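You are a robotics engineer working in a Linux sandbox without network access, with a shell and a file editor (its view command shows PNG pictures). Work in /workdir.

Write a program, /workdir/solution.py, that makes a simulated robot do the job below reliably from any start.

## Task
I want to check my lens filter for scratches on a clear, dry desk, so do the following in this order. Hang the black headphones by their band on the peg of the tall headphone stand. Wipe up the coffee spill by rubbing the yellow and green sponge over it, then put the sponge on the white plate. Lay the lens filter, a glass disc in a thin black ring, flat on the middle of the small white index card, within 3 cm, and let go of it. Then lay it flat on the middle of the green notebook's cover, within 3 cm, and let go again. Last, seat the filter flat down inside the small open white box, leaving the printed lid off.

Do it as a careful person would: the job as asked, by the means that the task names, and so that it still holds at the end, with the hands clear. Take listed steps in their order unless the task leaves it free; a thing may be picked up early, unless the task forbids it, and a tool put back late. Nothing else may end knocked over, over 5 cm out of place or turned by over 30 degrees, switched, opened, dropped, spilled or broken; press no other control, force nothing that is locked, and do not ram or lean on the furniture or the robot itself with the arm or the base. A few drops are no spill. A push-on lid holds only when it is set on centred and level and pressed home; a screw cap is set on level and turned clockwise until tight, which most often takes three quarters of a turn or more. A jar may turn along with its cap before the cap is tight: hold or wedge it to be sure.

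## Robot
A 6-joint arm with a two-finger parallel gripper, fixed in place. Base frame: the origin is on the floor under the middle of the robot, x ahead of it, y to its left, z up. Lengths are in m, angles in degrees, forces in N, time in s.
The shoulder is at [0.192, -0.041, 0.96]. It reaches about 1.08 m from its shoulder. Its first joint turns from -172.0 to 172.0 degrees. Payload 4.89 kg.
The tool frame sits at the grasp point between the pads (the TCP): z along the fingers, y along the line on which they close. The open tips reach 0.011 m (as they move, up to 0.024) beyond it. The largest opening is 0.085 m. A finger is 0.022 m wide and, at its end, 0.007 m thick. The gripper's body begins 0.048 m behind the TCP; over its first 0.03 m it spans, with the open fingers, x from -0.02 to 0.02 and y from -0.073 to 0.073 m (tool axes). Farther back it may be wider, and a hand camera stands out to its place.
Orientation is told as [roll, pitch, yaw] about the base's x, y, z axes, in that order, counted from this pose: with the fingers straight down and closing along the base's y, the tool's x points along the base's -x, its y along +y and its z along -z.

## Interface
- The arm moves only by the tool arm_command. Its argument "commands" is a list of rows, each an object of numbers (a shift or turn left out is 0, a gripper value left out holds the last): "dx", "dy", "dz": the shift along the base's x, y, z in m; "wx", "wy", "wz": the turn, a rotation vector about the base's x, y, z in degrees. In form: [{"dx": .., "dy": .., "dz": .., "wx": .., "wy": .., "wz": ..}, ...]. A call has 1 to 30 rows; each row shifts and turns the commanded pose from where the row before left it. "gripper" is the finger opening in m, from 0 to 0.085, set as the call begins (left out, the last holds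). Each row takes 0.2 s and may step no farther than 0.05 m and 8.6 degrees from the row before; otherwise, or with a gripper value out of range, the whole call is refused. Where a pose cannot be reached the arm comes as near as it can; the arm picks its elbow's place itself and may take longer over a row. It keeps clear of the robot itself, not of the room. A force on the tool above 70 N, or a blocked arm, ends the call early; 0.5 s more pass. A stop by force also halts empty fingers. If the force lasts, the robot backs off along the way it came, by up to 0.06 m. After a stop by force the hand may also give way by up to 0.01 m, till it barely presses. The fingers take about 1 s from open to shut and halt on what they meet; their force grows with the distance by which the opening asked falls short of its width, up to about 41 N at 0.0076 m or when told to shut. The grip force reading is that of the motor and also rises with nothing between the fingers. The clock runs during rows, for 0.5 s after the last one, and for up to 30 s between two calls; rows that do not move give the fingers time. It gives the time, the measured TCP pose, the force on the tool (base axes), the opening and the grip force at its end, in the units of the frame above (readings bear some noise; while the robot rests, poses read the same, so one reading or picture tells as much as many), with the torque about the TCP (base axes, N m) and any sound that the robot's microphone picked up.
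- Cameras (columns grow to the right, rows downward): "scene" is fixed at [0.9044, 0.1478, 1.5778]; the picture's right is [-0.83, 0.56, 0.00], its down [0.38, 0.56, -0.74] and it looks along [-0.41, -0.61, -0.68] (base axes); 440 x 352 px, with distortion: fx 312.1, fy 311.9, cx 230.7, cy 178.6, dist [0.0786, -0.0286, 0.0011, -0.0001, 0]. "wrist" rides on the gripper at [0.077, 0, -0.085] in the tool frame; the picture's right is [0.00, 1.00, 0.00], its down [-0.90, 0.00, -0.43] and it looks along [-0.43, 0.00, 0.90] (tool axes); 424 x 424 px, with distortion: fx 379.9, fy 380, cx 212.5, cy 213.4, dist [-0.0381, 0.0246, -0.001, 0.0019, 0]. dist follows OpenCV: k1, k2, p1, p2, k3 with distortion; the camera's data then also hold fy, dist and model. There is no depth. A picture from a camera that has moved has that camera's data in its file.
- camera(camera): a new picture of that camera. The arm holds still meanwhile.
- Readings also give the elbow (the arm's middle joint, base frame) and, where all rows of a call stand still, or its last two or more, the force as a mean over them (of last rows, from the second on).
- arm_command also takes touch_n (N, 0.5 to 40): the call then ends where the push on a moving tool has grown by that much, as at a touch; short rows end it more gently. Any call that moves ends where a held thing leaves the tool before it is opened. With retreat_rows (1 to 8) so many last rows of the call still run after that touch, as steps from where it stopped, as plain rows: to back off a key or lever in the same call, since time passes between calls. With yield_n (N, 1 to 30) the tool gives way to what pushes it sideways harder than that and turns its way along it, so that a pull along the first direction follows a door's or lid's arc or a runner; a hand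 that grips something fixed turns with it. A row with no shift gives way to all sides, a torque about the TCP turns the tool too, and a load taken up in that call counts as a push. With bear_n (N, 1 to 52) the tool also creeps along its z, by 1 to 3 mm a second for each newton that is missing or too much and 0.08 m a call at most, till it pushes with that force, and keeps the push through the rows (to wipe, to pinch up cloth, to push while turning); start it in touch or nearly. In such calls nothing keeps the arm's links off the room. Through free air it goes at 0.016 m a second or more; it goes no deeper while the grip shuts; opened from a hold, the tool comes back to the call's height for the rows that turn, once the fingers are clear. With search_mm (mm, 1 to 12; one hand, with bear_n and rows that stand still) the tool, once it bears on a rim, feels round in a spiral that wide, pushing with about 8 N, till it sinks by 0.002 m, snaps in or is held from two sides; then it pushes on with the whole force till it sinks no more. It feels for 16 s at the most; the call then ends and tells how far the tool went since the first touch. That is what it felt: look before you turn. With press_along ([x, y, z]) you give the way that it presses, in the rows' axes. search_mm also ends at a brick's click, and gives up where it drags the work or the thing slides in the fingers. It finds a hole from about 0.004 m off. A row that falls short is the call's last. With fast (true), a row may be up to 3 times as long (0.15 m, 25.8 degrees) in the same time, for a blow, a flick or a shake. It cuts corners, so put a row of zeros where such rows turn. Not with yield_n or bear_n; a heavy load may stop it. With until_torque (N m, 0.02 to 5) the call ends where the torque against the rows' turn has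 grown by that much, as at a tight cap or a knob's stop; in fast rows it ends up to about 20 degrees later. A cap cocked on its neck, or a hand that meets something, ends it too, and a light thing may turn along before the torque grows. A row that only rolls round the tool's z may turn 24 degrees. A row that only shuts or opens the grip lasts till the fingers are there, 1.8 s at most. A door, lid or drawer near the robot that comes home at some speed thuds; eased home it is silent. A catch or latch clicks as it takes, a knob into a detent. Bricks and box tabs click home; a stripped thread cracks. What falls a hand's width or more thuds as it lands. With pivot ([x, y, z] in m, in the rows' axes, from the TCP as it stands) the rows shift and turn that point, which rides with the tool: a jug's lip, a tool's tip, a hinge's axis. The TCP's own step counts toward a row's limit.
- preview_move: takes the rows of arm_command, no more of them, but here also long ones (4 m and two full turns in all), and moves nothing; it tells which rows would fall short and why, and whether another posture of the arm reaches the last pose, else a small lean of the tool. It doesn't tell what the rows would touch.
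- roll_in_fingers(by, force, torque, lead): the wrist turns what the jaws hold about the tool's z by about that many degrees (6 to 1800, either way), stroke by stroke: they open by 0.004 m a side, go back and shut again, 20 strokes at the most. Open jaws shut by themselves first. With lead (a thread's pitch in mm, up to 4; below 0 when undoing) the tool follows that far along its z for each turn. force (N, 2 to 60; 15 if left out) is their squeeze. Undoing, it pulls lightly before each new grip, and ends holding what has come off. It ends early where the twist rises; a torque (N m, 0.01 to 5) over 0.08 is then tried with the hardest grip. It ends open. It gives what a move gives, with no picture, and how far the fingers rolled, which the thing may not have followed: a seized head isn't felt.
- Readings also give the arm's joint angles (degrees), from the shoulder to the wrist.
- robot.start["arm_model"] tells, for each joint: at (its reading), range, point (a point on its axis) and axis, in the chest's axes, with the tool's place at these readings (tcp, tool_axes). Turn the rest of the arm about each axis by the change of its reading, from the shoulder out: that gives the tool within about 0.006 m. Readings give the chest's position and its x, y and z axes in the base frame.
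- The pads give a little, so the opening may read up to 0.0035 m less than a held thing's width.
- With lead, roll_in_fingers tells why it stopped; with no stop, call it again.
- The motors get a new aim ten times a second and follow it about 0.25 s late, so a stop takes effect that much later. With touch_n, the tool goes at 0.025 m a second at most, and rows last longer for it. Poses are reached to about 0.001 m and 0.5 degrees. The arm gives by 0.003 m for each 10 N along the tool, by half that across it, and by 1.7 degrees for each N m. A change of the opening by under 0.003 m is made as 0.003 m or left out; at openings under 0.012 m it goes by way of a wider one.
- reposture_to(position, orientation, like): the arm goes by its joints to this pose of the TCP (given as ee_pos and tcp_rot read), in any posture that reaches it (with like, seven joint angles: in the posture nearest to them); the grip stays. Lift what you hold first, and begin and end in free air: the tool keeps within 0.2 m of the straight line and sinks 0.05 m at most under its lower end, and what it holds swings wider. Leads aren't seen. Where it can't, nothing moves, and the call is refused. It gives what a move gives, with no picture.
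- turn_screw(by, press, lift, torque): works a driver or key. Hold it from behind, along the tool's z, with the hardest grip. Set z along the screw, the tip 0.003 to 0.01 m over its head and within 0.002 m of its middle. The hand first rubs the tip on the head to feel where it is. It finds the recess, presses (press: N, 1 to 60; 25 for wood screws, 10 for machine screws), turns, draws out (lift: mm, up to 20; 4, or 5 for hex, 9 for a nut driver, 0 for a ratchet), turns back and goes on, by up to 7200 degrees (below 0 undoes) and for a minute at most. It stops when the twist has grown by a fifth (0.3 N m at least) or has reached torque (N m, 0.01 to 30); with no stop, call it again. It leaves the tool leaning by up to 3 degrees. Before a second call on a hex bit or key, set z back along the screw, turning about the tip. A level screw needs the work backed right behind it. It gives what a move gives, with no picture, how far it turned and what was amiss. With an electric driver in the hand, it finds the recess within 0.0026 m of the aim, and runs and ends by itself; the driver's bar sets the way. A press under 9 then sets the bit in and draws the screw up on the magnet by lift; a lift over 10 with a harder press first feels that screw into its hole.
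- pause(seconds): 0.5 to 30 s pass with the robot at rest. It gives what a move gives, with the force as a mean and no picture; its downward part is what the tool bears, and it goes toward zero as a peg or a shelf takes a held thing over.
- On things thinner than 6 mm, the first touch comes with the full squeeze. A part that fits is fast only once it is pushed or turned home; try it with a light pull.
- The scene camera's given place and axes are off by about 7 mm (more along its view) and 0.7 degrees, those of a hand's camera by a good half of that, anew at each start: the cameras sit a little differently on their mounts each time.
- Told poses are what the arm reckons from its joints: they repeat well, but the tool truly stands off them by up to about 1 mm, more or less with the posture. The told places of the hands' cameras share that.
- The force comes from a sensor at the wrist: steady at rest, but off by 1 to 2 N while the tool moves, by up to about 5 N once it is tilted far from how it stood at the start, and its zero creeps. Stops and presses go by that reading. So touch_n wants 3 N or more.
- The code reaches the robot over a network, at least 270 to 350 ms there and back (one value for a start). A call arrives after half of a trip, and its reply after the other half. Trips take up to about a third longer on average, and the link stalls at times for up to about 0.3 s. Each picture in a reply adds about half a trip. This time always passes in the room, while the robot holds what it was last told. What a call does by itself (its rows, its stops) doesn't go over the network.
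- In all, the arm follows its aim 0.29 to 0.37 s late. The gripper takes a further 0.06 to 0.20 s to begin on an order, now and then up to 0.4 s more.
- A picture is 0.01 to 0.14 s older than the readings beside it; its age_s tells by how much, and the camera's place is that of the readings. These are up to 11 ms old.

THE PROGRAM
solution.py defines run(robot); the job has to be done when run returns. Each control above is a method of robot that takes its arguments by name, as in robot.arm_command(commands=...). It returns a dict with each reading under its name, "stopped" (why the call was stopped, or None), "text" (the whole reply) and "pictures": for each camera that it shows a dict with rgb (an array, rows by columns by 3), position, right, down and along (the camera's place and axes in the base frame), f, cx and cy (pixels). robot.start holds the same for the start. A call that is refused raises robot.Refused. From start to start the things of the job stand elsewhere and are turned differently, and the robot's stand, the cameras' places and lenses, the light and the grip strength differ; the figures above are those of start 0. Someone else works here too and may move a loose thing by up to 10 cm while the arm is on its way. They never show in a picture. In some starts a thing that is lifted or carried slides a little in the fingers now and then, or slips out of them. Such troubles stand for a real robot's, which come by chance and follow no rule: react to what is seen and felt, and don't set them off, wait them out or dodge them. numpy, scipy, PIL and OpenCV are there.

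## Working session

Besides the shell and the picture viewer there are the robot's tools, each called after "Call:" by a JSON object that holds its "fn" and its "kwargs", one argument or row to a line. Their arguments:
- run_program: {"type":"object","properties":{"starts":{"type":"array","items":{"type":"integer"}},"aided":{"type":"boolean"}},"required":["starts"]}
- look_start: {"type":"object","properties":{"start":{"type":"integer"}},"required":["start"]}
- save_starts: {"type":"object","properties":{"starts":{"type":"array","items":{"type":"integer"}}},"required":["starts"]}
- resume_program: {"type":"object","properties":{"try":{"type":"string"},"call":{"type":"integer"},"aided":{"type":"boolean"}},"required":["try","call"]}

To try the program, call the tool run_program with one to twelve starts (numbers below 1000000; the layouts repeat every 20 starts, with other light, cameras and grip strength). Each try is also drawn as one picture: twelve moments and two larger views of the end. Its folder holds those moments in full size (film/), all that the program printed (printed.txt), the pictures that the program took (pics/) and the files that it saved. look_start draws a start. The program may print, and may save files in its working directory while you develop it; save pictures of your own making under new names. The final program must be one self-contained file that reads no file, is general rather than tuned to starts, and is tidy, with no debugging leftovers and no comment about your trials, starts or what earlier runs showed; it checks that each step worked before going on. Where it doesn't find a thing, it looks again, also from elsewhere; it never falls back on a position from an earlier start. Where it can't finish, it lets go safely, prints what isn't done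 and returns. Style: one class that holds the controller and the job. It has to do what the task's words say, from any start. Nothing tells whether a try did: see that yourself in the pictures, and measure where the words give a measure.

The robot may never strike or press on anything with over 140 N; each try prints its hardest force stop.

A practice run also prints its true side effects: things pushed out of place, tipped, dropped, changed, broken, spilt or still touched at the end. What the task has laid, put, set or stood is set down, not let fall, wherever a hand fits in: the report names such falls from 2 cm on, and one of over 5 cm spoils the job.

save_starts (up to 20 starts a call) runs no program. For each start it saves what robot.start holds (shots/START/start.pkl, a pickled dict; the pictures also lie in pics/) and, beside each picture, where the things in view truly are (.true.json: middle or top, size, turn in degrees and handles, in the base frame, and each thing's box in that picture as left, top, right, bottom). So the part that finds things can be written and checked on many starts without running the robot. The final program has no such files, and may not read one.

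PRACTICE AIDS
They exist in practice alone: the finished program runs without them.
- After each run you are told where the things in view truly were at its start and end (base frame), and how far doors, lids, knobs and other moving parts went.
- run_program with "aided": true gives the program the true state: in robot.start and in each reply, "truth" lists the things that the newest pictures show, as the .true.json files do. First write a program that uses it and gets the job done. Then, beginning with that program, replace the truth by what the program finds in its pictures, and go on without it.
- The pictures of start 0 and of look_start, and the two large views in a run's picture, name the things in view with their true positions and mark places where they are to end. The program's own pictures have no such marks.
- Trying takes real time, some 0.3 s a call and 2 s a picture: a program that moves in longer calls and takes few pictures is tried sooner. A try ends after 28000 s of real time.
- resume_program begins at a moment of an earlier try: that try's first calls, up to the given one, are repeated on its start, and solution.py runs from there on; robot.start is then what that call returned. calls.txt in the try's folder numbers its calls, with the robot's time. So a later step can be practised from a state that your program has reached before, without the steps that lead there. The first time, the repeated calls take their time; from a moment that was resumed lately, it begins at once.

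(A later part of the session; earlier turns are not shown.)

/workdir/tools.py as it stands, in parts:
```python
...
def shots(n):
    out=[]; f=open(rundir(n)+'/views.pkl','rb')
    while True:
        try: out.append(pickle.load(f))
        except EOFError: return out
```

Call:
{"fn": "run_program", "kwargs": {
  "starts": [101,102,110,113,114,115,116,117,118,119,123,124],
  "aided": true
}}

```text
start 101: the program ran to its end; ended at 248 s after 93 calls; force stops 0; side effects: none; picture: runs/017_start101/film.png
truly, at the start (base frame, m): headphones middle [0.29, -0.824, 0.802], turned -135.0 degrees; headphone stand top [0.775, -0.506, 1.036], turned -135.0 degrees; sponge middle [0.793, -0.045, 0.776]; side plate middle [0.854, -0.313, 0.77], turned -37.0 degrees; lens filter middle [0.31, -0.599, 0.763], turned -82.0 degrees; index card middle [0.495, -0.594, 0.761], turned -135.0 degrees; notebook middle [0.505, -0.336, 0.766], turned -62.0 degrees; lens box top [0.414, -0.523, 0.764], turned 132.0 degrees
truly, at the end (base frame, m): headphones middle [0.756, -0.488, 0.94], turned -129.0 degrees; headphone stand top [0.775, -0.506, 1.036], turned -135.0 degrees; sponge middle [0.853, -0.315, 0.782]; side plate middle [0.854, -0.313, 0.77], turned -37.0 degrees; lens filter middle [0.31, -0.599, 0.763], turned -82.0 degrees; index card middle [0.495, -0.594, 0.761], turned -134.0 degrees; notebook middle [0.505, -0.336, 0.766], turned -62.0 degrees; lens box top [0.414, -0.523, 0.764], turned 132.0 degrees; headphone lead middle [0.467, -0.75, 0.79]; filter box middle [0.414, -0.523, 0.775], turned 132.0 degrees; curved monitor middle [0.4, -0.989, 1.077], turned to -0.0 degrees (shut -8.0, open 14.0); memory stick middle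 [0.669, -0.674, 0.764], turned -123.0 degrees; memory stick middle [0.706, -0.637, 0.764], turned -148.0 degrees; monitor swivel middle [0.476, -1.047, 1.073], turned to 0.0 degrees (shut -15.0, open 15.0); headphone stand middle [0.778, -0.509, 0.901], turned -135.0 degrees; card and stick reader middle [0.703, -0.768, 0.773], turned -135.0 degrees
truly, parts that move: tab key slides from 0 (shut) to 4 (open) mm: -0 at the start, -0 to -0 on the way, -0 at the end; backspace key slides from 0 (shut) to 4 (open) mm: -0 at the start, -0 to -0 on the way, -0 at the end; caps lock key slides from 0 (shut) to 4 (open) mm: -0 at the start, -0 to -0 on the way, -0 at the end; shift key slides from 0 (shut) to 4 (open) mm: -0 at the start, -0 to -0 on the way, -0 at the end; space key slides from 0 (shut) to 4 (open) mm: -0 at the start, -0 to -0 on the way, -0 at the end; function six key slides from 0 (shut) to 4 (open) mm: -0 at the start, -0 to -0 on the way, -0 at the end; function seven key slides from 0 (shut) to 4 (open) mm: -0 at the start, -0 to -0 on the way, -0 at the end; function eight key slides from 0 (shut) to 4 (open) mm: -0 at the start, -0 to -0 on the way, -0 at the end
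Not done: lay the filter on the card, lay the filter on the notebook, seat the filter in the box (the headphones' lead lies across the card).

start 102: the program ran to its end; ended at 361 s after 149 calls; force stops 0; side effects: none; picture: runs/017_start102/film.png
truly, at the start (base frame, m): headphones middle [0.113, -0.859, 0.802], turned -135.0 degrees; headphone stand top [0.598, -0.542, 1.036], turned -135.0 degrees; sponge middle [0.574, -0.137, 0.776]; side plate middle [0.673, -0.317, 0.77], turned -47.0 degrees; lens filter middle [0.017, -0.642, 0.763], turned 127.0 degrees; index card middle [0.276, -0.59, 0.761], turned 100.0 degrees; notebook middle [0.395, -0.391, 0.766], turned 72.0 degrees; lens box top [0.151, -0.472, 0.764], turned -158.0 degrees
truly, at the end (base frame, m): headphones middle [0.586, -0.528, 0.94], turned -141.0 degrees; headphone stand top [0.598, -0.542, 1.036], turned -135.0 degrees; lens filter middle [0.152, -0.472, 0.767], turned 172.0 degrees; index card middle [0.276, -0.59, 0.761], turned 100.0 degrees; notebook middle [0.395, -0.391, 0.766], turned 72.0 degrees; lens box top [0.151, -0.472, 0.764], turned -158.0 degrees; filter box middle [0.151, -0.472, 0.775], turned -158.0 degrees; headphone lead middle [0.284, -0.78, 0.791]; escape key middle [-0.037, -0.764, 0.795], slid to -0.0 (shut 0.0, open 0.004); backtick key middle [-0.057, -0.751, 0.792], slid to -0.0 (shut 0.0, open 0.004); tab key middle [-0.075, -0.744, 0.79], slid to -0.0 (shut 0.0, open 0.004); one key middle [-0.067, -0.767, 0.792], slid to -0.0 (shut 0.0, open 0.004); function one key middle [-0.05, -0.783, 0.795], slid to -0.0 (shut 0.0, open 0.004); function two key middle [-0.06, -0.799, 0.795], slid to -0.0 (shut 0.0, open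 0.004); memory stick middle [0.493, -0.709, 0.764], turned -123.0 degrees; function three key middle [-0.071, -0.815, 0.795], slid to -0.0 (shut 0.0, open 0.004)
truly, parts that move: function three key slides from 0 (shut) to 4 (open) mm: -0 at the start, -0 to -0 on the way, -0 at the end; function two key slides from 0 (shut) to 4 (open) mm: -0 at the start, -0 to -0 on the way, -0 at the end; function one key slides from 0 (shut) to 4 (open) mm: -0 at the start, -0 to -0 on the way, -0 at the end; escape key slides from 0 (shut) to 4 (open) mm: -0 at the start, -0 to -0 on the way, -0 at the end; one key slides from 0 (shut) to 4 (open) mm: -0 at the start, -0 to -0 on the way, -0 at the end; function four key slides from 0 (shut) to 4 (open) mm: -0 at the start, -0 to -0 on the way, -0 at the end; function five key slides from 0 (shut) to 4 (open) mm: -0 at the start, -0 to -0 on the way, -0 at the end; function six key slides from 0 (shut) to 4 (open) mm: -0 at the start, -0 to -0 on the way, -0 at the end
All steps are done.

start 110: the program ran to its end; ended at 375 s after 153 calls; force stops 0; side effects: none; picture: runs/017_start110/film.png
truly, at the start (base frame, m): headphones middle [0.149, -0.753, 0.802], turned -135.0 degrees; headphone stand top [0.634, -0.435, 1.036], turned -135.0 degrees; sponge middle [0.688, 0.062, 0.776]; side plate middle [0.717, -0.212, 0.77], turned 142.0 degrees; lens filter middle [0.069, -0.486, 0.763], turned -66.0 degrees; index card middle [0.292, -0.534, 0.761], turned -167.0 degrees; notebook middle [0.408, -0.282, 0.766], turned -164.0 degrees; lens box top [0.192, -0.383, 0.764], turned 101.0 degrees
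truly, at the end (base frame, m): headphones middle [0.616, -0.417, 0.939], turned -139.0 degrees; headphone stand top [0.634, -0.435, 1.036], turned -135.0 degrees; sponge middle [0.717, -0.214, 0.782]; side plate middle [0.717, -0.212, 0.77], turned 142.0 degrees; lens filter middle [0.193, -0.383, 0.767], turned -121.0 degrees; index card middle [0.292, -0.534, 0.761], turned -167.0 degrees; notebook middle [0.408, -0.282, 0.766], turned -164.0 degrees; lens box top [0.192, -0.383, 0.764], turned 101.0 degrees; filter box middle [0.192, -0.383, 0.775], turned 101.0 degrees; escape key middle [-0.002, -0.657, 0.795], slid to -0.0 (shut 0.0, open 0.004); backtick key middle [-0.022, -0.644, 0.792], slid to -0.0 (shut 0.0, open 0.004); tab key middle [-0.04, -0.638, 0.79], slid to -0.0 (shut 0.0, open 0.004); caps lock key middle [-0.057, -0.63, 0.788], slid to -0.0 (shut 0.0, open 0.004); control key middle [-0.086, -0.605, 0.785], slid to -0.0 (shut 0.0, open 0.004); headphone lead middle [0.322, -0.671, 0.796]; one key middle [-0.032, -0.66, 0.792], slid to -0.0 (shut 0.0, open 0.004)
truly, parts that move: function three key slides from 0 (shut) to 4 (open) mm: -0 at the start, -0 to -0 on the way, -0 at the end; function two key slides from 0 (shut) to 4 (open) mm: -0 at the start, -0 to -0 on the way, -0 at the end; function one key slides from 0 (shut) to 4 (open) mm: -0 at the start, -0 to -0 on the way, -0 at the end; escape key slides from 0 (shut) to 4 (open) mm: -0 at the start, -0 to -0 on the way, -0 at the end; three key slides from 0 (shut) to 4 (open) mm: -0 at the start, -0 to -0 on the way, -0 at the end; two key slides from 0 (shut) to 4 (open) mm: -0 at the start, -0 to -0 on the way, -0 at the end; function five key slides from 0 (shut) to 4 (open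) mm: -0 at the start, -0 to -0 on the way, -0 at the end; function four key slides from 0 (shut) to 4 (open) mm: -0 at the start, -0 to -0 on the way, -0 at the end
All steps are done.

start 113: the program ran to its end; ended at 375 s after 153 calls; force stops 0; side effects: none; picture: runs/017_start113/film.png
truly, at the start (base frame, m): headphones middle [0.184, -0.859, 0.802], turned -135.0 degrees; headphone stand top [0.669, -0.542, 1.036], turned -135.0 degrees; sponge middle [0.782, -0.08, 0.776]; side plate middle [0.829, -0.407, 0.77], turned 47.0 degrees; lens filter middle [0.151, -0.583, 0.763], turned 114.0 degrees; index card middle [0.287, -0.659, 0.761], turned -45.0 degrees; notebook middle [0.436, -0.453, 0.766], turned -131.0 degrees; lens box top [0.254, -0.498, 0.764], turned -81.0 degrees
truly, at the end (base frame, m): headphones middle [0.654, -0.527, 0.94], turned -141.0 degrees; headphone stand top [0.669, -0.542, 1.036], turned -135.0 degrees; sponge middle [0.831, -0.41, 0.782]; side plate middle [0.829, -0.407, 0.77], turned 47.0 degrees; lens filter middle [0.255, -0.498, 0.767], turned 113.0 degrees; index card middle [0.289, -0.658, 0.761], turned -42.0 degrees; notebook middle [0.436, -0.453, 0.766], turned -131.0 degrees; lens box top [0.254, -0.498, 0.764], turned -81.0 degrees; filter box middle [0.254, -0.498, 0.775], turned -81.0 degrees; headphone lead middle [0.35, -0.776, 0.797]; escape key middle [0.034, -0.763, 0.795], slid to -0.0 (shut 0.0, open 0.004); backtick key middle [0.014, -0.751, 0.792], slid to -0.0 (shut 0.0, open 0.004); tab key middle [-0.005, -0.744, 0.79], slid to -0.0 (shut 0.0, open 0.004); caps lock key middle [-0.022, -0.736, 0.788], slid to -0.0 (shut 0.0, open 0.004); one key middle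 [0.003, -0.767, 0.792], slid to -0.0 (shut 0.0, open 0.004); control key middle [-0.051, -0.711, 0.785], slid to -0.0 (shut 0.0, open 0.004)
truly, parts that move: function five key slides from 0 (shut) to 4 (open) mm: -0 at the start, -0 to -0 on the way, -0 at the end; function four key slides from 0 (shut) to 4 (open) mm: -0 at the start, -0 to -0 on the way, -0 at the end; function six key slides from 0 (shut) to 4 (open) mm: -0 at the start, -0 to -0 on the way, -0 at the end; function three key slides from 0 (shut) to 4 (open) mm: -0 at the start, -0 to -0 on the way, -0 at the end; function seven key slides from 0 (shut) to 4 (open) mm: -0 at the start, -0 to -0 on the way, -0 at the end; function two key slides from 0 (shut) to 4 (open) mm: -0 at the start, -0 to -0 on the way, -0 at the end; curved monitor turns from -8 (shut) to 14 (open) degrees: -0 at the start, -0 to -0 on the way, -0 at the end; escape key slides from 0 (shut) to 4 (open) mm: -0 at the start, -0 to -0 on the way, -0 at the end
All steps are done.

start 114: the program ran to its end; ended at 428 s after 175 calls; force stops 0; side effects: none; picture: runs/017_start114/film.png
truly, at the start (base frame, m): headphones middle [0.078, -0.895, 0.802], turned -135.0 degrees; headphone stand top [0.563, -0.577, 1.036], turned -135.0 degrees; sponge middle [0.601, -0.148, 0.776]; side plate middle [0.7, -0.389, 0.77], turned -135.0 degrees; lens filter middle [0.021, -0.643, 0.763], turned -135.0 degrees; index card middle [0.283, -0.665, 0.761], turned -135.0 degrees; notebook middle [0.318, -0.46, 0.766], turned -135.0 degrees; lens box top [0.134, -0.559, 0.764], turned -135.0 degrees; headphone stand middle [0.566, -0.58, 0.901], turned -135.0 degrees
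truly, at the end (base frame, m): headphones middle [0.543, -0.557, 0.94], turned -138.0 degrees; sponge middle [0.699, -0.39, 0.782]; side plate middle [0.7, -0.389, 0.77], turned -135.0 degrees; lens filter middle [0.135, -0.559, 0.767], turned -68.0 degrees; index card middle [0.283, -0.665, 0.761], turned -135.0 degrees; notebook middle [0.318, -0.46, 0.766], turned -135.0 degrees; lens box top [0.134, -0.559, 0.764], turned -135.0 degrees; filter box middle [0.134, -0.559, 0.775], turned -135.0 degrees; headphone lead middle [0.218, -0.801, 0.792]; escape key middle [-0.072, -0.799, 0.795], slid to -0.0 (shut 0.0, open 0.004); memory stick middle [0.457, -0.745, 0.764], turned -123.0 degrees; memory stick middle [0.494, -0.708, 0.764], turned -148.0 degrees; headphone stand middle [0.566, -0.58, 0.901], turned -135.0 degrees
truly, parts that move: curved monitor turns from -8 (shut) to 14 (open) degrees: -0 at the start, -0 to -0 on the way, -0 at the end; escape key slides from 0 (shut) to 4 (open) mm: -0 at the start, -0 to -0 on the way, -0 at the end; outer monitor arm turns from -120 (shut) to 45 (open) degrees: 0 at the start, 0 to 0 on the way, 0 at the end; function one key slides from 0 (shut) to 4 (open) mm: -0 at the start, -0 to -0 on the way, -0 at the end; backtick key slides from 0 (shut) to 4 (open) mm: -0 at the start, -0 to -0 on the way, -0 at the end; tab key slides from 0 (shut) to 4 (open) mm: -0 at the start, -0 to -0 on the way, -0 at the end; caps lock key slides from 0 (shut) to 4 (open) mm: -0 at the start, -0 to -0 on the way, -0 at the end; control key slides from 0 (shut) to 4 (open) mm: -0 at the start, -0 to -0 on the way, -0 at the end
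All steps are done.

start 115: the program ran to its end; ended at 378 s after 151 calls; force stops 0; side effects: none; picture: runs/017_start115/film.png
truly, at the start (base frame, m): headphones middle [0.637, -0.578, 0.802], turned -90.0 degrees; headphone stand top [0.756, -0.01, 1.036], turned -90.0 degrees; sponge middle [0.439, 0.451, 0.776]; side plate middle [0.682, 0.192, 0.77], turned -96.0 degrees; lens filter middle [0.365, -0.529, 0.763], turned 92.0 degrees; index card middle [0.601, -0.304, 0.761], turned 79.0 degrees; notebook middle [0.572, -0.074, 0.766], turned 172.0 degrees; lens box top [0.476, -0.272, 0.764], turned 177.0 degrees
truly, at the end (base frame, m): headphones middle [0.735, -0.01, 0.94], turned -94.0 degrees; headphone stand top [0.756, -0.01, 1.036], turned -90.0 degrees; sponge middle [0.685, 0.189, 0.782]; side plate middle [0.682, 0.192, 0.77], turned -96.0 degrees; lens filter middle [0.476, -0.271, 0.767], turned 130.0 degrees; index card middle [0.601, -0.304, 0.761], turned 79.0 degrees; notebook middle [0.572, -0.074, 0.766], turned 172.0 degrees; lens box top [0.476, -0.272, 0.764], turned 177.0 degrees; filter box middle [0.476, -0.272, 0.775], turned 177.0 degrees; headphone lead middle [0.697, -0.401, 0.8]; escape key middle [0.463, -0.616, 0.795], slid to -0.0 (shut 0.0, open 0.004); backtick key middle [0.44, -0.621, 0.792], slid to -0.0 (shut 0.0, open 0.004); tab key middle [0.423, -0.63, 0.79], slid to -0.0 (shut 0.0, open 0.004); function one key middle [0.468, -0.64, 0.795], slid to -0.0 (shut 0.0, open 0.004); one key middle [0.444, -0.64, 0.792], slid to -0.0 (shut 0.0, open 0.004); caps lock key middle [0.405, -0.636, 0.788], slid to -0.0 (shut 0.0, open 0.004)
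truly, parts that move: microphone turns from -90 (shut) to 90 (open) degrees: -0 at the start, -0 to -0 on the way, -0 at the end; function five key slides from 0 (shut) to 4 (open) mm: -0 at the start, -0 to -0 on the way, -0 at the end; function four key slides from 0 (shut) to 4 (open) mm: -0 at the start, -0 to -0 on the way, -0 at the end; function six key slides from 0 (shut) to 4 (open) mm: -0 at the start, -0 to -0 on the way, -0 at the end; function three key slides from 0 (shut) to 4 (open) mm: -0 at the start, -0 to -0 on the way, -0 at the end; function seven key slides from 0 (shut) to 4 (open) mm: -0 at the start, -0 to -0 on the way, -0 at the end; curved monitor turns from -8 (shut) to 14 (open) degrees: -0 at the start, -0 to -0 on the way, -0 at the end; escape key slides from 0 (shut) to 4 (open) mm: -0 at the start, -0 to -0 on the way, -0 at the end
All steps are done.

start 116: the program ran to its end; ended at 384 s after 156 calls; force stops 0; side effects: none; picture: runs/017_start116/film.png
truly, at the start (base frame, m): headphones middle [0.184, -0.789, 0.802], turned -135.0 degrees; headphone stand top [0.669, -0.471, 1.036], turned -135.0 degrees; sponge middle [0.788, -0.061, 0.776]; side plate middle [0.759, -0.295, 0.77], turned 129.0 degrees; lens filter middle [0.069, -0.594, 0.765], turned 22.0 degrees; index card middle [0.324, -0.543, 0.761], turned -103.0 degrees; notebook middle [0.404, -0.319, 0.766], turned -129.0 degrees; lens box top [0.207, -0.46, 0.764], turned -152.0 degrees
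truly, at the end (base frame, m): headphones middle [0.65, -0.451, 0.94], turned -139.0 degrees; headphone stand top [0.669, -0.471, 1.036], turned -135.0 degrees; side plate middle [0.759, -0.295, 0.77], turned 129.0 degrees; lens filter middle [0.207, -0.46, 0.767], turned 71.0 degrees; index card middle [0.324, -0.543, 0.761], turned -103.0 degrees; notebook middle [0.404, -0.319, 0.766], turned -129.0 degrees; lens box top [0.207, -0.46, 0.764], turned -152.0 degrees; filter box middle [0.207, -0.46, 0.775], turned -152.0 degrees; headphone lead middle [0.359, -0.707, 0.793]; escape key middle [0.034, -0.693, 0.795], slid to -0.0 (shut 0.0, open 0.004); backtick key middle [0.014, -0.68, 0.792], slid to -0.0 (shut 0.0, open 0.004); tab key middle [-0.005, -0.674, 0.79], slid to -0.0 (shut 0.0, open 0.004); function one key middle [0.021, -0.713, 0.795], slid to -0.0 (shut 0.0, open 0.004); one key middle [0.003, -0.696, 0.792], slid to -0.0 (shut 0.0, open 0.004); caps lock key middle [-0.022, -0.665, 0.788], slid to -0.0 (shut 0.0, open 0.004); q key middle [-0.018, -0.693, 0.79], slid to -0.0 (shut 0.0, open 0.004)
truly, parts that move: function three key slides from 0 (shut) to 4 (open) mm: -0 at the start, -0 to -0 on the way, -0 at the end; function two key slides from 0 (shut) to 4 (open) mm: -0 at the start, -0 to -0 on the way, -0 at the end; function one key slides from 0 (shut) to 4 (open) mm: -0 at the start, -0 to -0 on the way, -0 at the end; escape key slides from 0 (shut) to 4 (open) mm: -0 at the start, -0 to -0 on the way, -0 at the end; three key slides from 0 (shut) to 4 (open) mm: -0 at the start, -0 to -0 on the way, -0 at the end; two key slides from 0 (shut) to 4 (open) mm: -0 at the start, -0 to -0 on the way, -0 at the end; function five key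 slides from 0 (shut) to 4 (open) mm: -0 at the start, -0 to -0 on the way, -0 at the end; function four key slides from 0 (shut) to 4 (open) mm: -0 at the start, -0 to -0 on the way, -0 at the end
All steps are done.

start 117: the program ran to its end; ended at 425 s after 175 calls; force stops 0; side effects: none; picture: runs/017_start117/film.png
truly, at the start (base frame, m): headphones middle [0.113, -0.93, 0.802], turned -135.0 degrees; headphone stand top [0.598, -0.612, 1.036], turned -135.0 degrees; sponge middle [0.636, -0.184, 0.776]; side plate middle [0.735, -0.424, 0.77], turned -135.0 degrees; lens filter middle [0.057, -0.679, 0.763], turned -135.0 degrees; index card middle [0.318, -0.7, 0.761], turned -135.0 degrees; notebook middle [0.354, -0.495, 0.766], turned -135.0 degrees; lens box top [0.17, -0.594, 0.764], turned -135.0 degrees
truly, at the end (base frame, m): headphones middle [0.581, -0.594, 0.94], turned -138.0 degrees; headphone stand top [0.598, -0.612, 1.036], turned -135.0 degrees; sponge middle [0.736, -0.426, 0.782]; side plate middle [0.735, -0.424, 0.77], turned -135.0 degrees; lens filter middle [0.17, -0.594, 0.767], turned -42.0 degrees; index card middle [0.319, -0.7, 0.761], turned -135.0 degrees; notebook middle [0.354, -0.495, 0.766], turned -135.0 degrees; lens box top [0.17, -0.594, 0.764], turned -135.0 degrees; filter box middle [0.17, -0.594, 0.775], turned -135.0 degrees; headphone lead middle [0.261, -0.842, 0.792]; escape key middle [-0.037, -0.834, 0.795], slid to -0.0 (shut 0.0, open 0.004); memory stick middle [0.493, -0.78, 0.764], turned -123.0 degrees; backtick key middle [-0.057, -0.821, 0.792], slid to -0.0 (shut 0.0, open 0.004); tab key middle [-0.075, -0.815, 0.79], slid to -0.0 (shut 0.0, open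 0.004); memory stick middle [0.529, -0.743, 0.764], turned -148.0 degrees; function one key middle [-0.05, -0.854, 0.795], slid to -0.0 (shut 0.0, open 0.004)
truly, parts that move: escape key slides from 0 (shut) to 4 (open) mm: -0 at the start, -0 to -0 on the way, -0 at the end; function one key slides from 0 (shut) to 4 (open) mm: -0 at the start, -0 to -0 on the way, -0 at the end; curved monitor turns from -8 (shut) to 14 (open) degrees: -0 at the start, -0 to -0 on the way, -0 at the end; function two key slides from 0 (shut) to 4 (open) mm: -0 at the start, -0 to -0 on the way, -0 at the end; backtick key slides from 0 (shut) to 4 (open) mm: -0 at the start, -0 to -0 on the way, -0 at the end; function three key slides from 0 (shut) to 4 (open) mm: -0 at the start, -0 to -0 on the way, -0 at the end; one key slides from 0 (shut) to 4 (open) mm: -0 at the start, -0 to -0 on the way, -0 at the end; two key slides from 0 (shut) to 4 (open) mm: -0 at the start, -0 to -0 on the way, -0 at the end
All steps are done.

start 118: the program ran to its end; ended at 432 s after 177 calls; force stops 0; side effects: none; picture: runs/017_start118/film.png
truly, at the start (base frame, m): headphones middle [0.184, -1.001, 0.802], turned -135.0 degrees; headphone stand top [0.669, -0.683, 1.036], turned -135.0 degrees; sponge middle [0.714, -0.183, 0.776]; side plate middle [0.784, -0.532, 0.77], turned 134.0 degrees; lens filter middle [0.118, -0.784, 0.765], turned -42.0 degrees; index card middle [0.345, -0.789, 0.761], turned 146.0 degrees; notebook middle [0.444, -0.561, 0.766], turned 78.0 degrees; lens box top [0.272, -0.672, 0.764], turned -111.0 degrees
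truly, at the end (base frame, m): headphones middle [0.652, -0.666, 0.94], turned -129.0 degrees; headphone stand top [0.669, -0.683, 1.036], turned -135.0 degrees; sponge middle [0.783, -0.536, 0.782]; side plate middle [0.784, -0.532, 0.77], turned 134.0 degrees; lens filter middle [0.272, -0.672, 0.767], turned -79.0 degrees; index card middle [0.345, -0.789, 0.761], turned 146.0 degrees; notebook middle [0.444, -0.561, 0.766], turned 78.0 degrees; lens box top [0.272, -0.672, 0.764], turned -111.0 degrees; filter box middle [0.272, -0.672, 0.775], turned -111.0 degrees; headphone lead middle [0.367, -0.929, 0.795]; escape key middle [0.034, -0.905, 0.795], slid to -0.0 (shut 0.0, open 0.004); backtick key middle [0.014, -0.892, 0.792], slid to -0.0 (shut 0.0, open 0.004); tab key middle [-0.005, -0.886, 0.79], slid to -0.0 (shut 0.0, open 0.004); caps lock key middle [-0.022, -0.877, 0.788], slid to -0.0 (shut 0.0, open 0.004); one key middle [0.003, -0.908, 0.792], slid to -0.0 (shut 0.0, open 0.004); function one key middle [0.021, -0.925, 0.795], slid to -0.0 (shut 0.0, open 0.004)
truly, parts that move: escape key slides from 0 (shut) to 4 (open) mm: -0 at the start, -0 to -0 on the way, -0 at the end; function one key slides from 0 (shut) to 4 (open) mm: -0 at the start, -0 to -0 on the way, -0 at the end; function two key slides from 0 (shut) to 4 (open) mm: -0 at the start, -0 to -0 on the way, -0 at the end; backtick key slides from 0 (shut) to 4 (open) mm: -0 at the start, -0 to -0 on the way, -0 at the end; one key slides from 0 (shut) to 4 (open) mm: -0 at the start, -0 to -0 on the way, -0 at the end; function three key slides from 0 (shut) to 4 (open) mm: -0 at the start, -0 to -0 on the way, -0 at the end; two key slides from 0 (shut) to 4 (open) mm: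 -0 at the start, -0 to -0 on the way, -0 at the end; function four key slides from 0 (shut) to 4 (open) mm: -0 at the start, -0 to -0 on the way, -0 at the end
All steps are done.

start 119: the program ran to its end; ended at 142 s after 56 calls; force stops 0; side effects: sponge was laid on the spill, not wiped over it; picture: runs/017_start119/film.png
truly, at the start (base frame, m): headphones middle [0.219, -0.965, 0.802], turned -135.0 degrees; headphone stand top [0.704, -0.648, 1.036], turned -135.0 degrees; sponge middle [0.647, -0.197, 0.776]; side plate middle [0.813, -0.462, 0.77], turned 136.0 degrees; lens filter middle [0.299, -0.736, 0.763], turned -156.0 degrees; index card middle [0.424, -0.735, 0.761], turned -135.0 degrees; notebook middle [0.413, -0.472, 0.766], turned -48.0 degrees; lens box top [0.315, -0.621, 0.764], turned 133.0 degrees; microphone middle [-0.233, -0.832, 1.199], turned to -0.0 degrees (shut -90.0, open 90.0)
truly, at the end (base frame, m): headphones middle [0.219, -0.965, 0.802], turned -135.0 degrees; headphone stand top [0.704, -0.648, 1.036], turned -135.0 degrees; sponge middle [0.647, -0.197, 0.776]; side plate middle [0.813, -0.462, 0.77], turned 136.0 degrees; lens filter middle [0.299, -0.736, 0.763], turned -156.0 degrees; index card middle [0.424, -0.735, 0.761], turned -135.0 degrees; notebook middle [0.413, -0.472, 0.766], turned -48.0 degrees; lens box top [0.315, -0.621, 0.764], turned 133.0 degrees
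truly, parts that move: microphone turns from -90 (shut) to 90 (open) degrees: -0 at the start, -0 to -0 on the way, -0 at the end
Not done: look over the desk, hang up the headphones, wipe up the spill, put the sponge on the plate, lay the filter on the card, lay the filter on the notebook, seat the filter in the box (not found: stand).

start 123: the program ran to its end; ended at 407 s after 172 calls; force stops 0; side effects: none; picture: runs/017_start123/film.png
truly, at the start (base frame, m): headphones middle [0.113, -0.93, 0.802], turned -135.0 degrees; headphone stand top [0.598, -0.612, 1.036], turned -135.0 degrees; sponge middle [0.709, -0.138, 0.776]; side plate middle [0.709, -0.438, 0.77], turned 145.0 degrees; lens filter middle [0.084, -0.684, 0.763], turned 118.0 degrees; index card middle [0.318, -0.7, 0.761], turned -135.0 degrees; notebook middle [0.384, -0.517, 0.766], turned 138.0 degrees; lens box top [0.224, -0.636, 0.764], turned -123.0 degrees
truly, at the end (base frame, m): headphones middle [0.581, -0.595, 0.94], turned -139.0 degrees; headphone stand top [0.598, -0.612, 1.036], turned -135.0 degrees; sponge middle [0.709, -0.438, 0.782]; side plate middle [0.709, -0.438, 0.77], turned 145.0 degrees; lens filter middle [0.224, -0.635, 0.767], turned -141.0 degrees; index card middle [0.319, -0.7, 0.761], turned -135.0 degrees; notebook middle [0.384, -0.517, 0.766], turned 138.0 degrees; lens box top [0.224, -0.636, 0.764], turned -123.0 degrees; filter box middle [0.224, -0.636, 0.775], turned -123.0 degrees; headphone lead middle [0.295, -0.845, 0.797]; memory stick middle [0.493, -0.78, 0.764], turned -123.0 degrees; memory stick middle [0.529, -0.743, 0.764], turned -148.0 degrees; headphone stand middle [0.601, -0.615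, 0.901], turned -135.0 degrees; escape key middle [-0.037, -0.834, 0.795], slid to -0.0 (shut 0.0, open 0.004); card and stick reader middle [0.526, -0.874, 0.773], turned -135.0 degrees
truly, parts that move: escape key slides from 0 (shut) to 4 (open) mm: -0 at the start, -0 to -0 on the way, -0 at the end; curved monitor turns from -8 (shut) to 14 (open) degrees: -0 at the start, -0 to -0 on the way, -0 at the end
All steps are done.

start 124: the program ran to its end; ended at 373 s after 154 calls; force stops 0; side effects: none; picture: runs/017_start124/film.png
truly, at the start (base frame, m): headphones middle [0.149, -0.824, 0.802], turned -135.0 degrees; headphone stand top [0.634, -0.506, 1.036], turned -135.0 degrees; sponge middle [0.598, -0.032, 0.776]; side plate middle [0.771, -0.318, 0.77], turned -135.0 degrees; lens filter middle [0.033, -0.63, 0.763], turned -58.0 degrees; index card middle [0.309, -0.532, 0.761], turned -126.0 degrees; notebook middle [0.418, -0.343, 0.766], turned -30.0 degrees; lens box top [0.187, -0.478, 0.764], turned 27.0 degrees; microphone middle [-0.304, -0.691, 1.199], turned to -0.0 degrees (shut -90.0, open 90.0); backtick key middle [-0.022, -0.715, 0.792], slid to -0.0 (shut 0.0, open 0.004); control key middle [-0.086, -0.676, 0.785], slid to -0.0 (shut 0.0, open 0.004); tab key middle [-0.04, -0.709, 0.79], slid to -0.0 (shut 0.0, open 0.004); caps lock key middle [-0.057, -0.701, 0.788], slid to -0.0 (shut 0.0, open 0.004); shift key middle [-0.076, -0.694, 0.787], slid to -0.0 (shut 0.0, open 0.004); escape key middle [-0.002, -0.728, 0.795], slid to -0.0 (shut 0.0, open 0.004); one key middle [-0.032, -0.731, 0.792], slid to -0.0 (shut 0.0, open 0.004)
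truly, at the end (base frame, m): headphones middle [0.618, -0.49, 0.94], turned -140.0 degrees; headphone stand top [0.634, -0.506, 1.036], turned -135.0 degrees; sponge middle [0.77, -0.319, 0.782]; side plate middle [0.771, -0.318, 0.77], turned -135.0 degrees; lens filter middle [0.187, -0.478, 0.767], turned -1.0 degrees; index card middle [0.309, -0.532, 0.761], turned -126.0 degrees; notebook middle [0.403, -0.363, 0.766], turned -37.0 degrees; lens box top [0.187, -0.478, 0.764], turned 27.0 degrees; filter box middle [0.187, -0.478, 0.775], turned 27.0 degrees; headphone lead middle [0.32, -0.745, 0.791]; headphone stand middle [0.636, -0.509, 0.901], turned -135.0 degrees
truly, parts that move: microphone turns from -90 (shut) to 90 (open) degrees: -0 at the start, -0 to -0 on the way, -0 at the end; backtick key slides from 0 (shut) to 4 (open) mm: -0 at the start, -0 to -0 on the way, -0 at the end; control key slides from 0 (shut) to 4 (open) mm: -0 at the start, -0 to -0 on the way, -0 at the end; tab key slides from 0 (shut) to 4 (open) mm: -0 at the start, -0 to -0 on the way, -0 at the end; caps lock key slides from 0 (shut) to 4 (open) mm: -0 at the start, -0 to -0 on the way, -0 at the end; shift key slides from 0 (shut) to 4 (open) mm: -0 at the start, -0 to -0 on the way, -0 at the end; escape key slides from 0 (shut) to 4 (open) mm: -0 at the start, -0 to -0 on the way, -0 at the end; one key slides from 0 (shut) to 4 (open) mm: -0 at the start, -0 to -0 on the way, -0 at the end
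All steps are done.
```

```bash
cd /workdir; python audit.py 017; grep -h "fit still_there" runs/017*/log.txt | awk '{k=$(NF-1)"_"$NF; a[k]=a[k]" "$3"/"$4} END{for(k in a) print k,a[k]}' | cut -c1-330; grep "search stand" runs/017_start119/log.txt; tail -22 runs/017_start101/log.txt | cut -c1-140 | head -12;  grep "notice notebook\|rub<" runs/017_start124/log.txt | cut -c1-220
```

```text
101 {'grip band': 1, 'grip sponge': 1, 'wipe': 1, 'left 0': 1} []
      weak still_there 0.0 0.0 shift [0. 0. 0.] turn [0. 0. 0.] plate lay_sponge
      TRACE Traceback (most recent call last):
          raise RuntimeError(f"the headphones' lead lies across the {name}")
      RuntimeError: the headphones' lead lies across the card
102 {'grip band': 1, 'grip sponge': 1, 'wipe': 1, 'left 0': 1, 'grip filter': 3} ['card 1mm dz1', 'note 4mm dz0', 'box 1mm dz0']
      notice notebook None
110 {'grip band': 1, 'grip sponge': 1, 'wipe': 1, 'left 0': 1, 'grip filter': 3} ['card 0mm dz1', 'note 3mm dz0', 'box 1mm dz0']
113 {'grip band': 1, 'grip sponge': 1, 'wipe': 1, 'left 0': 1, 'grip filter': 3} ['card 0mm dz1', 'note 3mm dz0', 'box 1mm dz0']
      weak still_there 0.0 0.0 shift [0. 0. 0.] turn [0. 0. 0.] plate lay_sponge
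114 {'grip cup': 1, 'grip band': 1, 'grip sponge': 1, 'wipe': 1, 'left 0': 1, 'lead': 1, 'grip filter': 3} ['card 1mm dz1', 'note 2mm dz0', 'box 1mm dz0']
      weak still_there 0.7 0.13 shift [-0.8 -0.   0. ] turn [ 0.   0.  -0.7] headphones close_on
115 {'grip band': 1, 'grip sponge': 1, 'wipe': 1, 'left 0': 1, 'grip filter': 3} ['card 1mm dz1', 'note 4mm dz0', 'box 1mm dz0']
116 {'grip band': 1, 'grip sponge': 1, 'wipe': 1, 'left 0': 1, 'grip filter': 3} ['card 1mm dz1', 'note 4mm dz0', 'box 0mm dz0']
      notice notebook None
117 {'grip cup': 1, 'grip band': 1, 'grip sponge': 1, 'wipe': 1, 'left 0': 1, 'lead': 1, 'grip filter': 3} ['card 1mm dz1', 'note 3mm dz0', 'box 0mm dz0']
118 {'grip cup': 1, 'grip band': 1, 'grip sponge': 1, 'wipe': 1, 'left 0': 1, 'lead': 1, 'grip filter': 3} ['card 1mm dz1', 'note 2mm dz0', 'box 0mm dz0']
      weak still_there 0.0 0.0 shift [0. 0. 0.] turn [0. 0. 0.] plate lay_sponge
119 {} []
      TRACE Traceback (most recent call last):
          raise RuntimeError("not found: " + ", ".join(missing))
      RuntimeError: not found: stand
123 {'grip cup': 1, 'grip band': 1, 'grip sponge': 1, 'wipe': 1, 'left 0': 1, 'lead': 1, 'grip filter': 3} ['card 0mm dz1', 'note 4mm dz0', 'box 1mm dz0']
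      notice headphones 0.0094
124 {'grip band': 1, 'grip sponge': 1, 'wipe': 1, 'left 0': 1, 'grip filter': 3} ['card 0mm dz1', 'note 2mm dz0', 'box 0mm dz0']
      weak still_there 0.63 0.85 shift [-0.2  0.8  0. ] turn [0.  0.  0.6] sponge close_on
      weak still_there 0.0 0.0 shift [0. 0. 0.] turn [0. 0. 0.] plate lay_sponge
      notice notebook 0.0327
headphones_close_on  0.87/0.19 0.84/0.23 0.8/0.21 0.83/0.22 0.7/0.13 0.79/0.25 0.78/0.2 0.76/0.22 0.84/0.12 0.77/0.23 0.83/0.18 0.86/0.24 0.83/0.14 0.77/0.23 0.78/0.2
filter_close_on  0.99/1.0 1.0/1.0 1.0/1.0 0.99/1.0 0.99/1.0 1.0/1.0 0.92/1.0 0.97/1.0 1.0/1.0 0.99/1.0 0.98/1.0 0.99/1.0 0.97/1.0 0.98/1.0 1.0/1.0 0.98/1.0 0.98/1.0 1.0/1.0 0.97/1.0 0.99/1.0 1.0/1.0 0.95/1.0 0.98/1.0 1.0/1.0 1.0/1.0 0.99/1.0 1.0/1.0 0.99/1.0 0.98/1.0 1.0/1.0
card_lay_filter  0.99/0.64 0.98/0.64 1.0/0.63 0.99/0.67 0.99/0.64 1.0/0.64 0.99/0.69 1.0/0.65 0.98/0.66 1.0/0.63
sponge_close_on  0.86/0.52 0.89/0.61 0.91/0.58 0.9/0.83 0.88/0.57 0.89/0.56 0.79/0.83 0.91/0.52 0.83/0.84 0.93/0.55 0.63/0.85
box_lay_filter  1.0/0.55 1.0/0.55 1.0/0.56 1.0/0.57 1.0/0.56 1.0/0.55 1.0/0.57 1.0/0.55 1.0/0.55 1.0/0.54
notebook_lay_filter  0.87/0.32 0.89/0.45 0.92/0.34 0.87/0.54 0.92/0.3 0.83/0.45 0.92/0.51 0.87/0.39 0.96/0.29 0.88/0.3
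plate_lay_sponge  0.0/0.0 1.0/0.27 0.91/0.21 0.0/0.0 1.0/0.33 1.0/0.23 1.0/0.17 1.0/0.28 0.0/0.0 1.0/0.23 0.0/0.0
  search stand None
  search stand None
  search stand None
  notice card 0.0001 [ 0.4932 -0.5952  0.7594] 46
244.1 travel<look_at<find 1  p [ 0.4588 -0.6202  0.9523] F [-0.2, 0.5, -0.6] gap 0.0803 0.1 q [-74  37  68  98  70  68]  
PIC 30 look_at<find<free_place_on<move_filter
  notice card 0.0002 [ 0.4932 -0.595   0.7594] 46
245.7 travel<look_at<find 1  p [ 0.4587 -0.6201  0.9534] F [-0.1, 0.9, -1.1] gap 0.0803 0.0 q [-74  37  68  98  70  68]  
PIC 31 look_at<find<free_place_on<move_filter
  notice card 0.0003 [ 0.4934 -0.5952  0.7594] 46
TRACE Traceback (most recent call last):
  File "solution.py", line 1509, in work
    step()
    ~~~~^^
  File "solution.py", line 1504, in <lambda>
  notice notebook 0.0015 [ 0.4189 -0.3433  0.7592] 61
162.0 travel<rub<wipe_spill<work 12  p [ 0.5733 -0.1994  0.8274] F [-0.9, -0.4, 0.4] gap 0.0412 7.1 q [-39  22 114 135  80 -98]  
165.1 lower<rub<wipe_spill 15 {'touch_n': 3.0} p [ 0.5731 -0.1992  0.7909] F [-0.1, -0.2, 1.6] gap 0.0412 7.8 q [-39  26 116 141  80 -98] STOP stopped in row 12: the force on the tool changed by as much as was asked; the
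166.7 rub<wipe_spill<work<run<<module> 3 {'bear_n': 6.0, 'press_along': [0.0, 0.0, -1.0]} p [ 0.5729 -0.1995  0.7895] F [0.5, 0.0, 3.2] gap 0.0416 7.8 q [-39  26 116 141  80 -98]  
216.4 rub<wipe_spill<work<run 211 {'bear_n': 6.0, 'press_along': [0.0, 0.0, -1.0]} p [ 0.5739 -0.1976  0.7854] F [-0.2, 3.4, 5.1] gap 0.0416 8.5 q [-39  26 116 142  80 -98]  
218.3 rub<wipe_spill<work 5  p [ 0.5732 -0.199   0.8237] F [0.0, -0.5, -0.1] gap 0.0412 8.0 q [-39  22 115 136  80 -98]  
  notice notebook 0.0327 [ 0.4048 -0.3638  0.7598] 53
  notice notebook 0.0006 [ 0.4051 -0.3637  0.7598] 53
  notice notebook 0.0002 [ 0.4049 -0.3638  0.7598] 53
```

```bash
cd /workdir; python t_show.py -p 119:0..8 101:-1; python - <<'E'
from tools import *
prev=None
for k,d in enumerate(shots(124)):
    for t in d['truth'] or []:
        if t['name']=='notebook':
            s=(t['centre'],t.get('yaw'))
            if s!=prev: print(k,d['time'],d['who'],s)
            prev=s
E
```

```text
0 5.8 look_out<survey<take_stock<look_around ([0.418, -0.343, 0.766], -30.0)
22 221.3 look_at<coffee_left<_cl2<wipe_spill ([0.403, -0.363, 0.766], -37.0)
```

View /workdir/tmp/a.png

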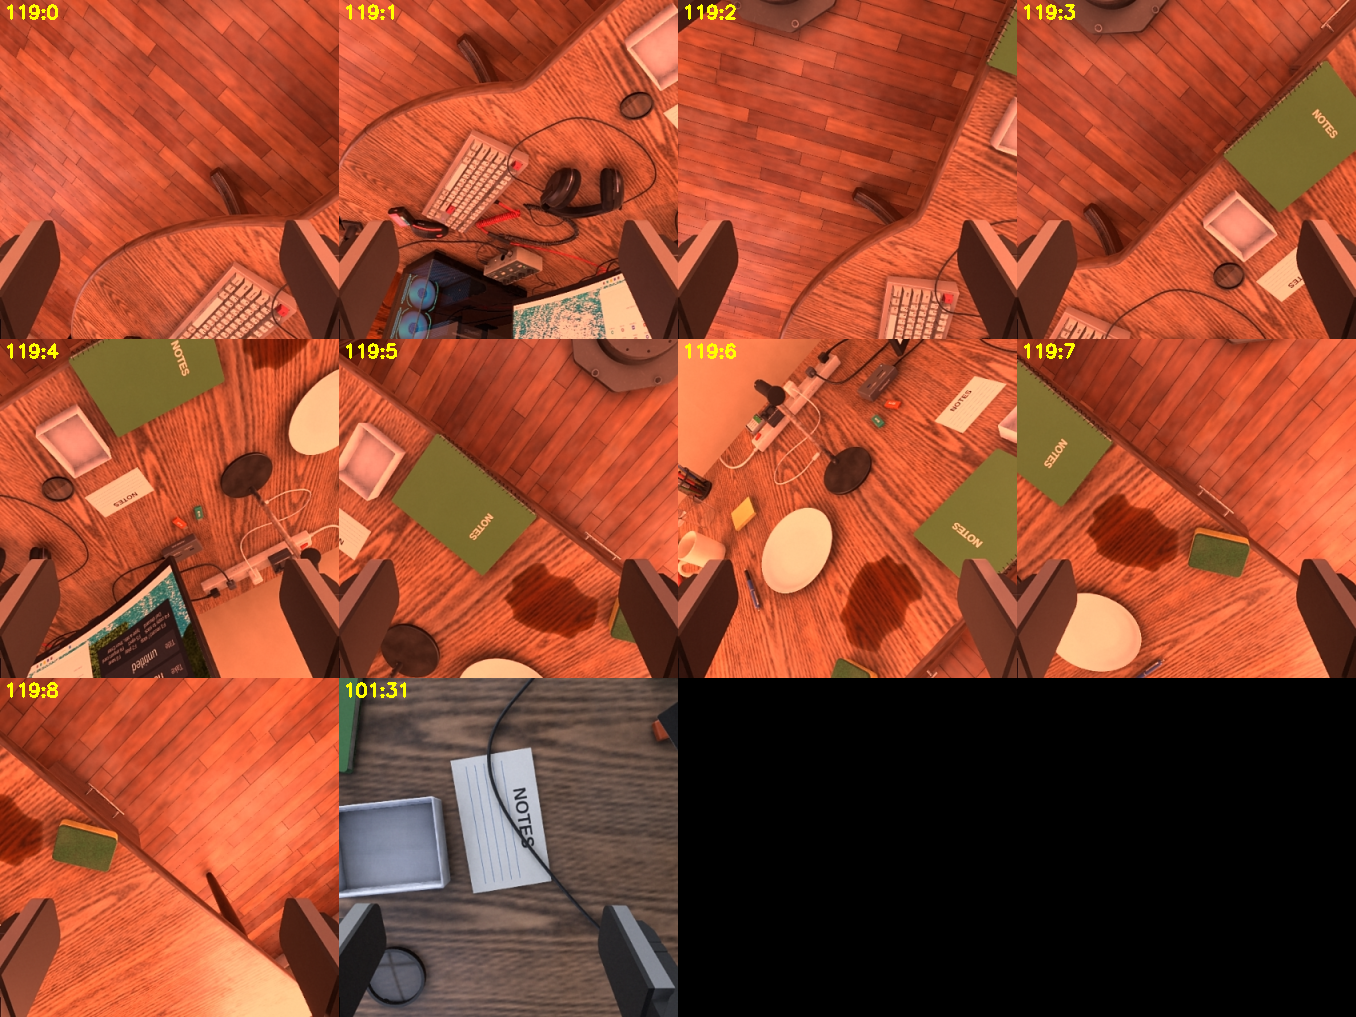

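Call:
{"fn": "save_starts", "kwargs": {
  "starts": [200,201,202,203,204,205,206,207,208,209,210,211,212,213,214,215,216,217,218,219]
}}

```text
shots/200: start.pkl, pics/000_scene.true.json, pics/000_wrist.true.json
shots/201: start.pkl, pics/000_scene.true.json, pics/000_wrist.true.json
shots/202: start.pkl, pics/000_scene.true.json, pics/000_wrist.true.json
shots/203: start.pkl, pics/000_scene.true.json, pics/000_wrist.true.json
shots/204: start.pkl, pics/000_scene.true.json, pics/000_wrist.true.json
shots/205: start.pkl, pics/000_scene.true.json, pics/000_wrist.true.json
shots/206: start.pkl, pics/000_scene.true.json, pics/000_wrist.true.json
shots/207: start.pkl, pics/000_scene.true.json, pics/000_wrist.true.json
shots/208: start.pkl, pics/000_scene.true.json, pics/000_wrist.true.json
shots/209: start.pkl, pics/000_scene.true.json, pics/000_wrist.true.json
shots/210: start.pkl, pics/000_scene.true.json, pics/000_wrist.true.json
shots/211: start.pkl, pics/000_scene.true.json, pics/000_wrist.true.json
shots/212: start.pkl, pics/000_scene.true.json, pics/000_wrist.true.json
shots/213: start.pkl, pics/000_scene.true.json, pics/000_wrist.true.json
shots/214: start.pkl, pics/000_scene.true.json, pics/000_wrist.true.json
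shots/215: start.pkl, pics/000_scene.true.json, pics/000_wrist.true.json
shots/216: start.pkl, pics/000_scene.true.json, pics/000_wrist.true.json
shots/217: start.pkl, pics/000_scene.true.json, pics/000_wrist.true.json
shots/218: start.pkl, pics/000_scene.true.json, pics/000_wrist.true.json
shots/219: start.pkl, pics/000_scene.true.json, pics/000_wrist.true.json
```

Call:
{"fn": "save_starts", "kwargs": {
  "starts": [220,221,222,223,224,225,226,227,228,229,230,231,232,233,234,235,236,237,238,239]
}}

```text
shots/220: start.pkl, pics/000_scene.true.json, pics/000_wrist.true.json
shots/221: start.pkl, pics/000_scene.true.json, pics/000_wrist.true.json
shots/222: start.pkl, pics/000_scene.true.json, pics/000_wrist.true.json
shots/223: start.pkl, pics/000_scene.true.json, pics/000_wrist.true.json
shots/224: start.pkl, pics/000_scene.true.json, pics/000_wrist.true.json
shots/225: start.pkl, pics/000_scene.true.json, pics/000_wrist.true.json
shots/226: start.pkl, pics/000_scene.true.json, pics/000_wrist.true.json
shots/227: start.pkl, pics/000_scene.true.json, pics/000_wrist.true.json
shots/228: start.pkl, pics/000_scene.true.json, pics/000_wrist.true.json
shots/229: start.pkl, pics/000_scene.true.json, pics/000_wrist.true.json
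shots/230: start.pkl, pics/000_scene.true.json, pics/000_wrist.true.json
shots/231: start.pkl, pics/000_scene.true.json, pics/000_wrist.true.json
shots/232: start.pkl, pics/000_scene.true.json, pics/000_wrist.true.json
shots/233: start.pkl, pics/000_scene.true.json, pics/000_wrist.true.json
shots/234: start.pkl, pics/000_scene.true.json, pics/000_wrist.true.json
shots/235: start.pkl, pics/000_scene.true.json, pics/000_wrist.true.json
shots/236: start.pkl, pics/000_scene.true.json, pics/000_wrist.true.json
shots/237: start.pkl, pics/000_scene.true.json, pics/000_wrist.true.json
shots/238: start.pkl, pics/000_scene.true.json, pics/000_wrist.true.json
shots/239: start.pkl, pics/000_scene.true.json, pics/000_wrist.true.json
```

Call:
{"fn": "save_starts", "kwargs": {
  "starts": [240,241,242,243,244,245,246,247,248,249,250,251,252,253,254,255,256,257,258,259]
}}

```text
shots/240: start.pkl, pics/000_scene.true.json, pics/000_wrist.true.json
shots/241: start.pkl, pics/000_scene.true.json, pics/000_wrist.true.json
shots/242: start.pkl, pics/000_scene.true.json, pics/000_wrist.true.json
shots/243: start.pkl, pics/000_scene.true.json, pics/000_wrist.true.json
shots/244: start.pkl, pics/000_scene.true.json, pics/000_wrist.true.json
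shots/245: start.pkl, pics/000_scene.true.json, pics/000_wrist.true.json
shots/246: start.pkl, pics/000_scene.true.json, pics/000_wrist.true.json
shots/247: start.pkl, pics/000_scene.true.json, pics/000_wrist.true.json
shots/248: start.pkl, pics/000_scene.true.json, pics/000_wrist.true.json
shots/249: start.pkl, pics/000_scene.true.json, pics/000_wrist.true.json
shots/250: start.pkl, pics/000_scene.true.json, pics/000_wrist.true.json
shots/251: start.pkl, pics/000_scene.true.json, pics/000_wrist.true.json
shots/252: start.pkl, pics/000_scene.true.json, pics/000_wrist.true.json
shots/253: start.pkl, pics/000_scene.true.json, pics/000_wrist.true.json
shots/254: start.pkl, pics/000_scene.true.json, pics/000_wrist.true.json
shots/255: start.pkl, pics/000_scene.true.json, pics/000_wrist.true.json
shots/256: start.pkl, pics/000_scene.true.json, pics/000_wrist.true.json
shots/257: start.pkl, pics/000_scene.true.json, pics/000_wrist.true.json
shots/258: start.pkl, pics/000_scene.true.json, pics/000_wrist.true.json
shots/259: start.pkl, pics/000_scene.true.json, pics/000_wrist.true.json
```

Call:
{"fn": "save_starts", "kwargs": {
  "starts": [260,261,262,263,264,265,266,267,268,269,270,271,272,273,274,275,276,277,278,279]
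}}

```text
shots/260: start.pkl, pics/000_scene.true.json, pics/000_wrist.true.json
shots/261: start.pkl, pics/000_scene.true.json, pics/000_wrist.true.json
shots/262: start.pkl, pics/000_scene.true.json, pics/000_wrist.true.json
shots/263: start.pkl, pics/000_scene.true.json, pics/000_wrist.true.json
shots/264: start.pkl, pics/000_scene.true.json, pics/000_wrist.true.json
shots/265: start.pkl, pics/000_scene.true.json, pics/000_wrist.true.json
shots/266: start.pkl, pics/000_scene.true.json, pics/000_wrist.true.json
shots/267: start.pkl, pics/000_scene.true.json, pics/000_wrist.true.json
shots/268: start.pkl, pics/000_scene.true.json, pics/000_wrist.true.json
shots/269: start.pkl, pics/000_scene.true.json, pics/000_wrist.true.json
shots/270: start.pkl, pics/000_scene.true.json, pics/000_wrist.true.json
shots/271: start.pkl, pics/000_scene.true.json, pics/000_wrist.true.json
shots/272: start.pkl, pics/000_scene.true.json, pics/000_wrist.true.json
shots/273: start.pkl, pics/000_scene.true.json, pics/000_wrist.true.json
shots/274: start.pkl, pics/000_scene.true.json, pics/000_wrist.true.json
shots/275: start.pkl, pics/000_scene.true.json, pics/000_wrist.true.json
shots/276: start.pkl, pics/000_scene.true.json, pics/000_wrist.true.json
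shots/277: start.pkl, pics/000_scene.true.json, pics/000_wrist.true.json
shots/278: start.pkl, pics/000_scene.true.json, pics/000_wrist.true.json
shots/279: start.pkl, pics/000_scene.true.json, pics/000_wrist.true.json
```

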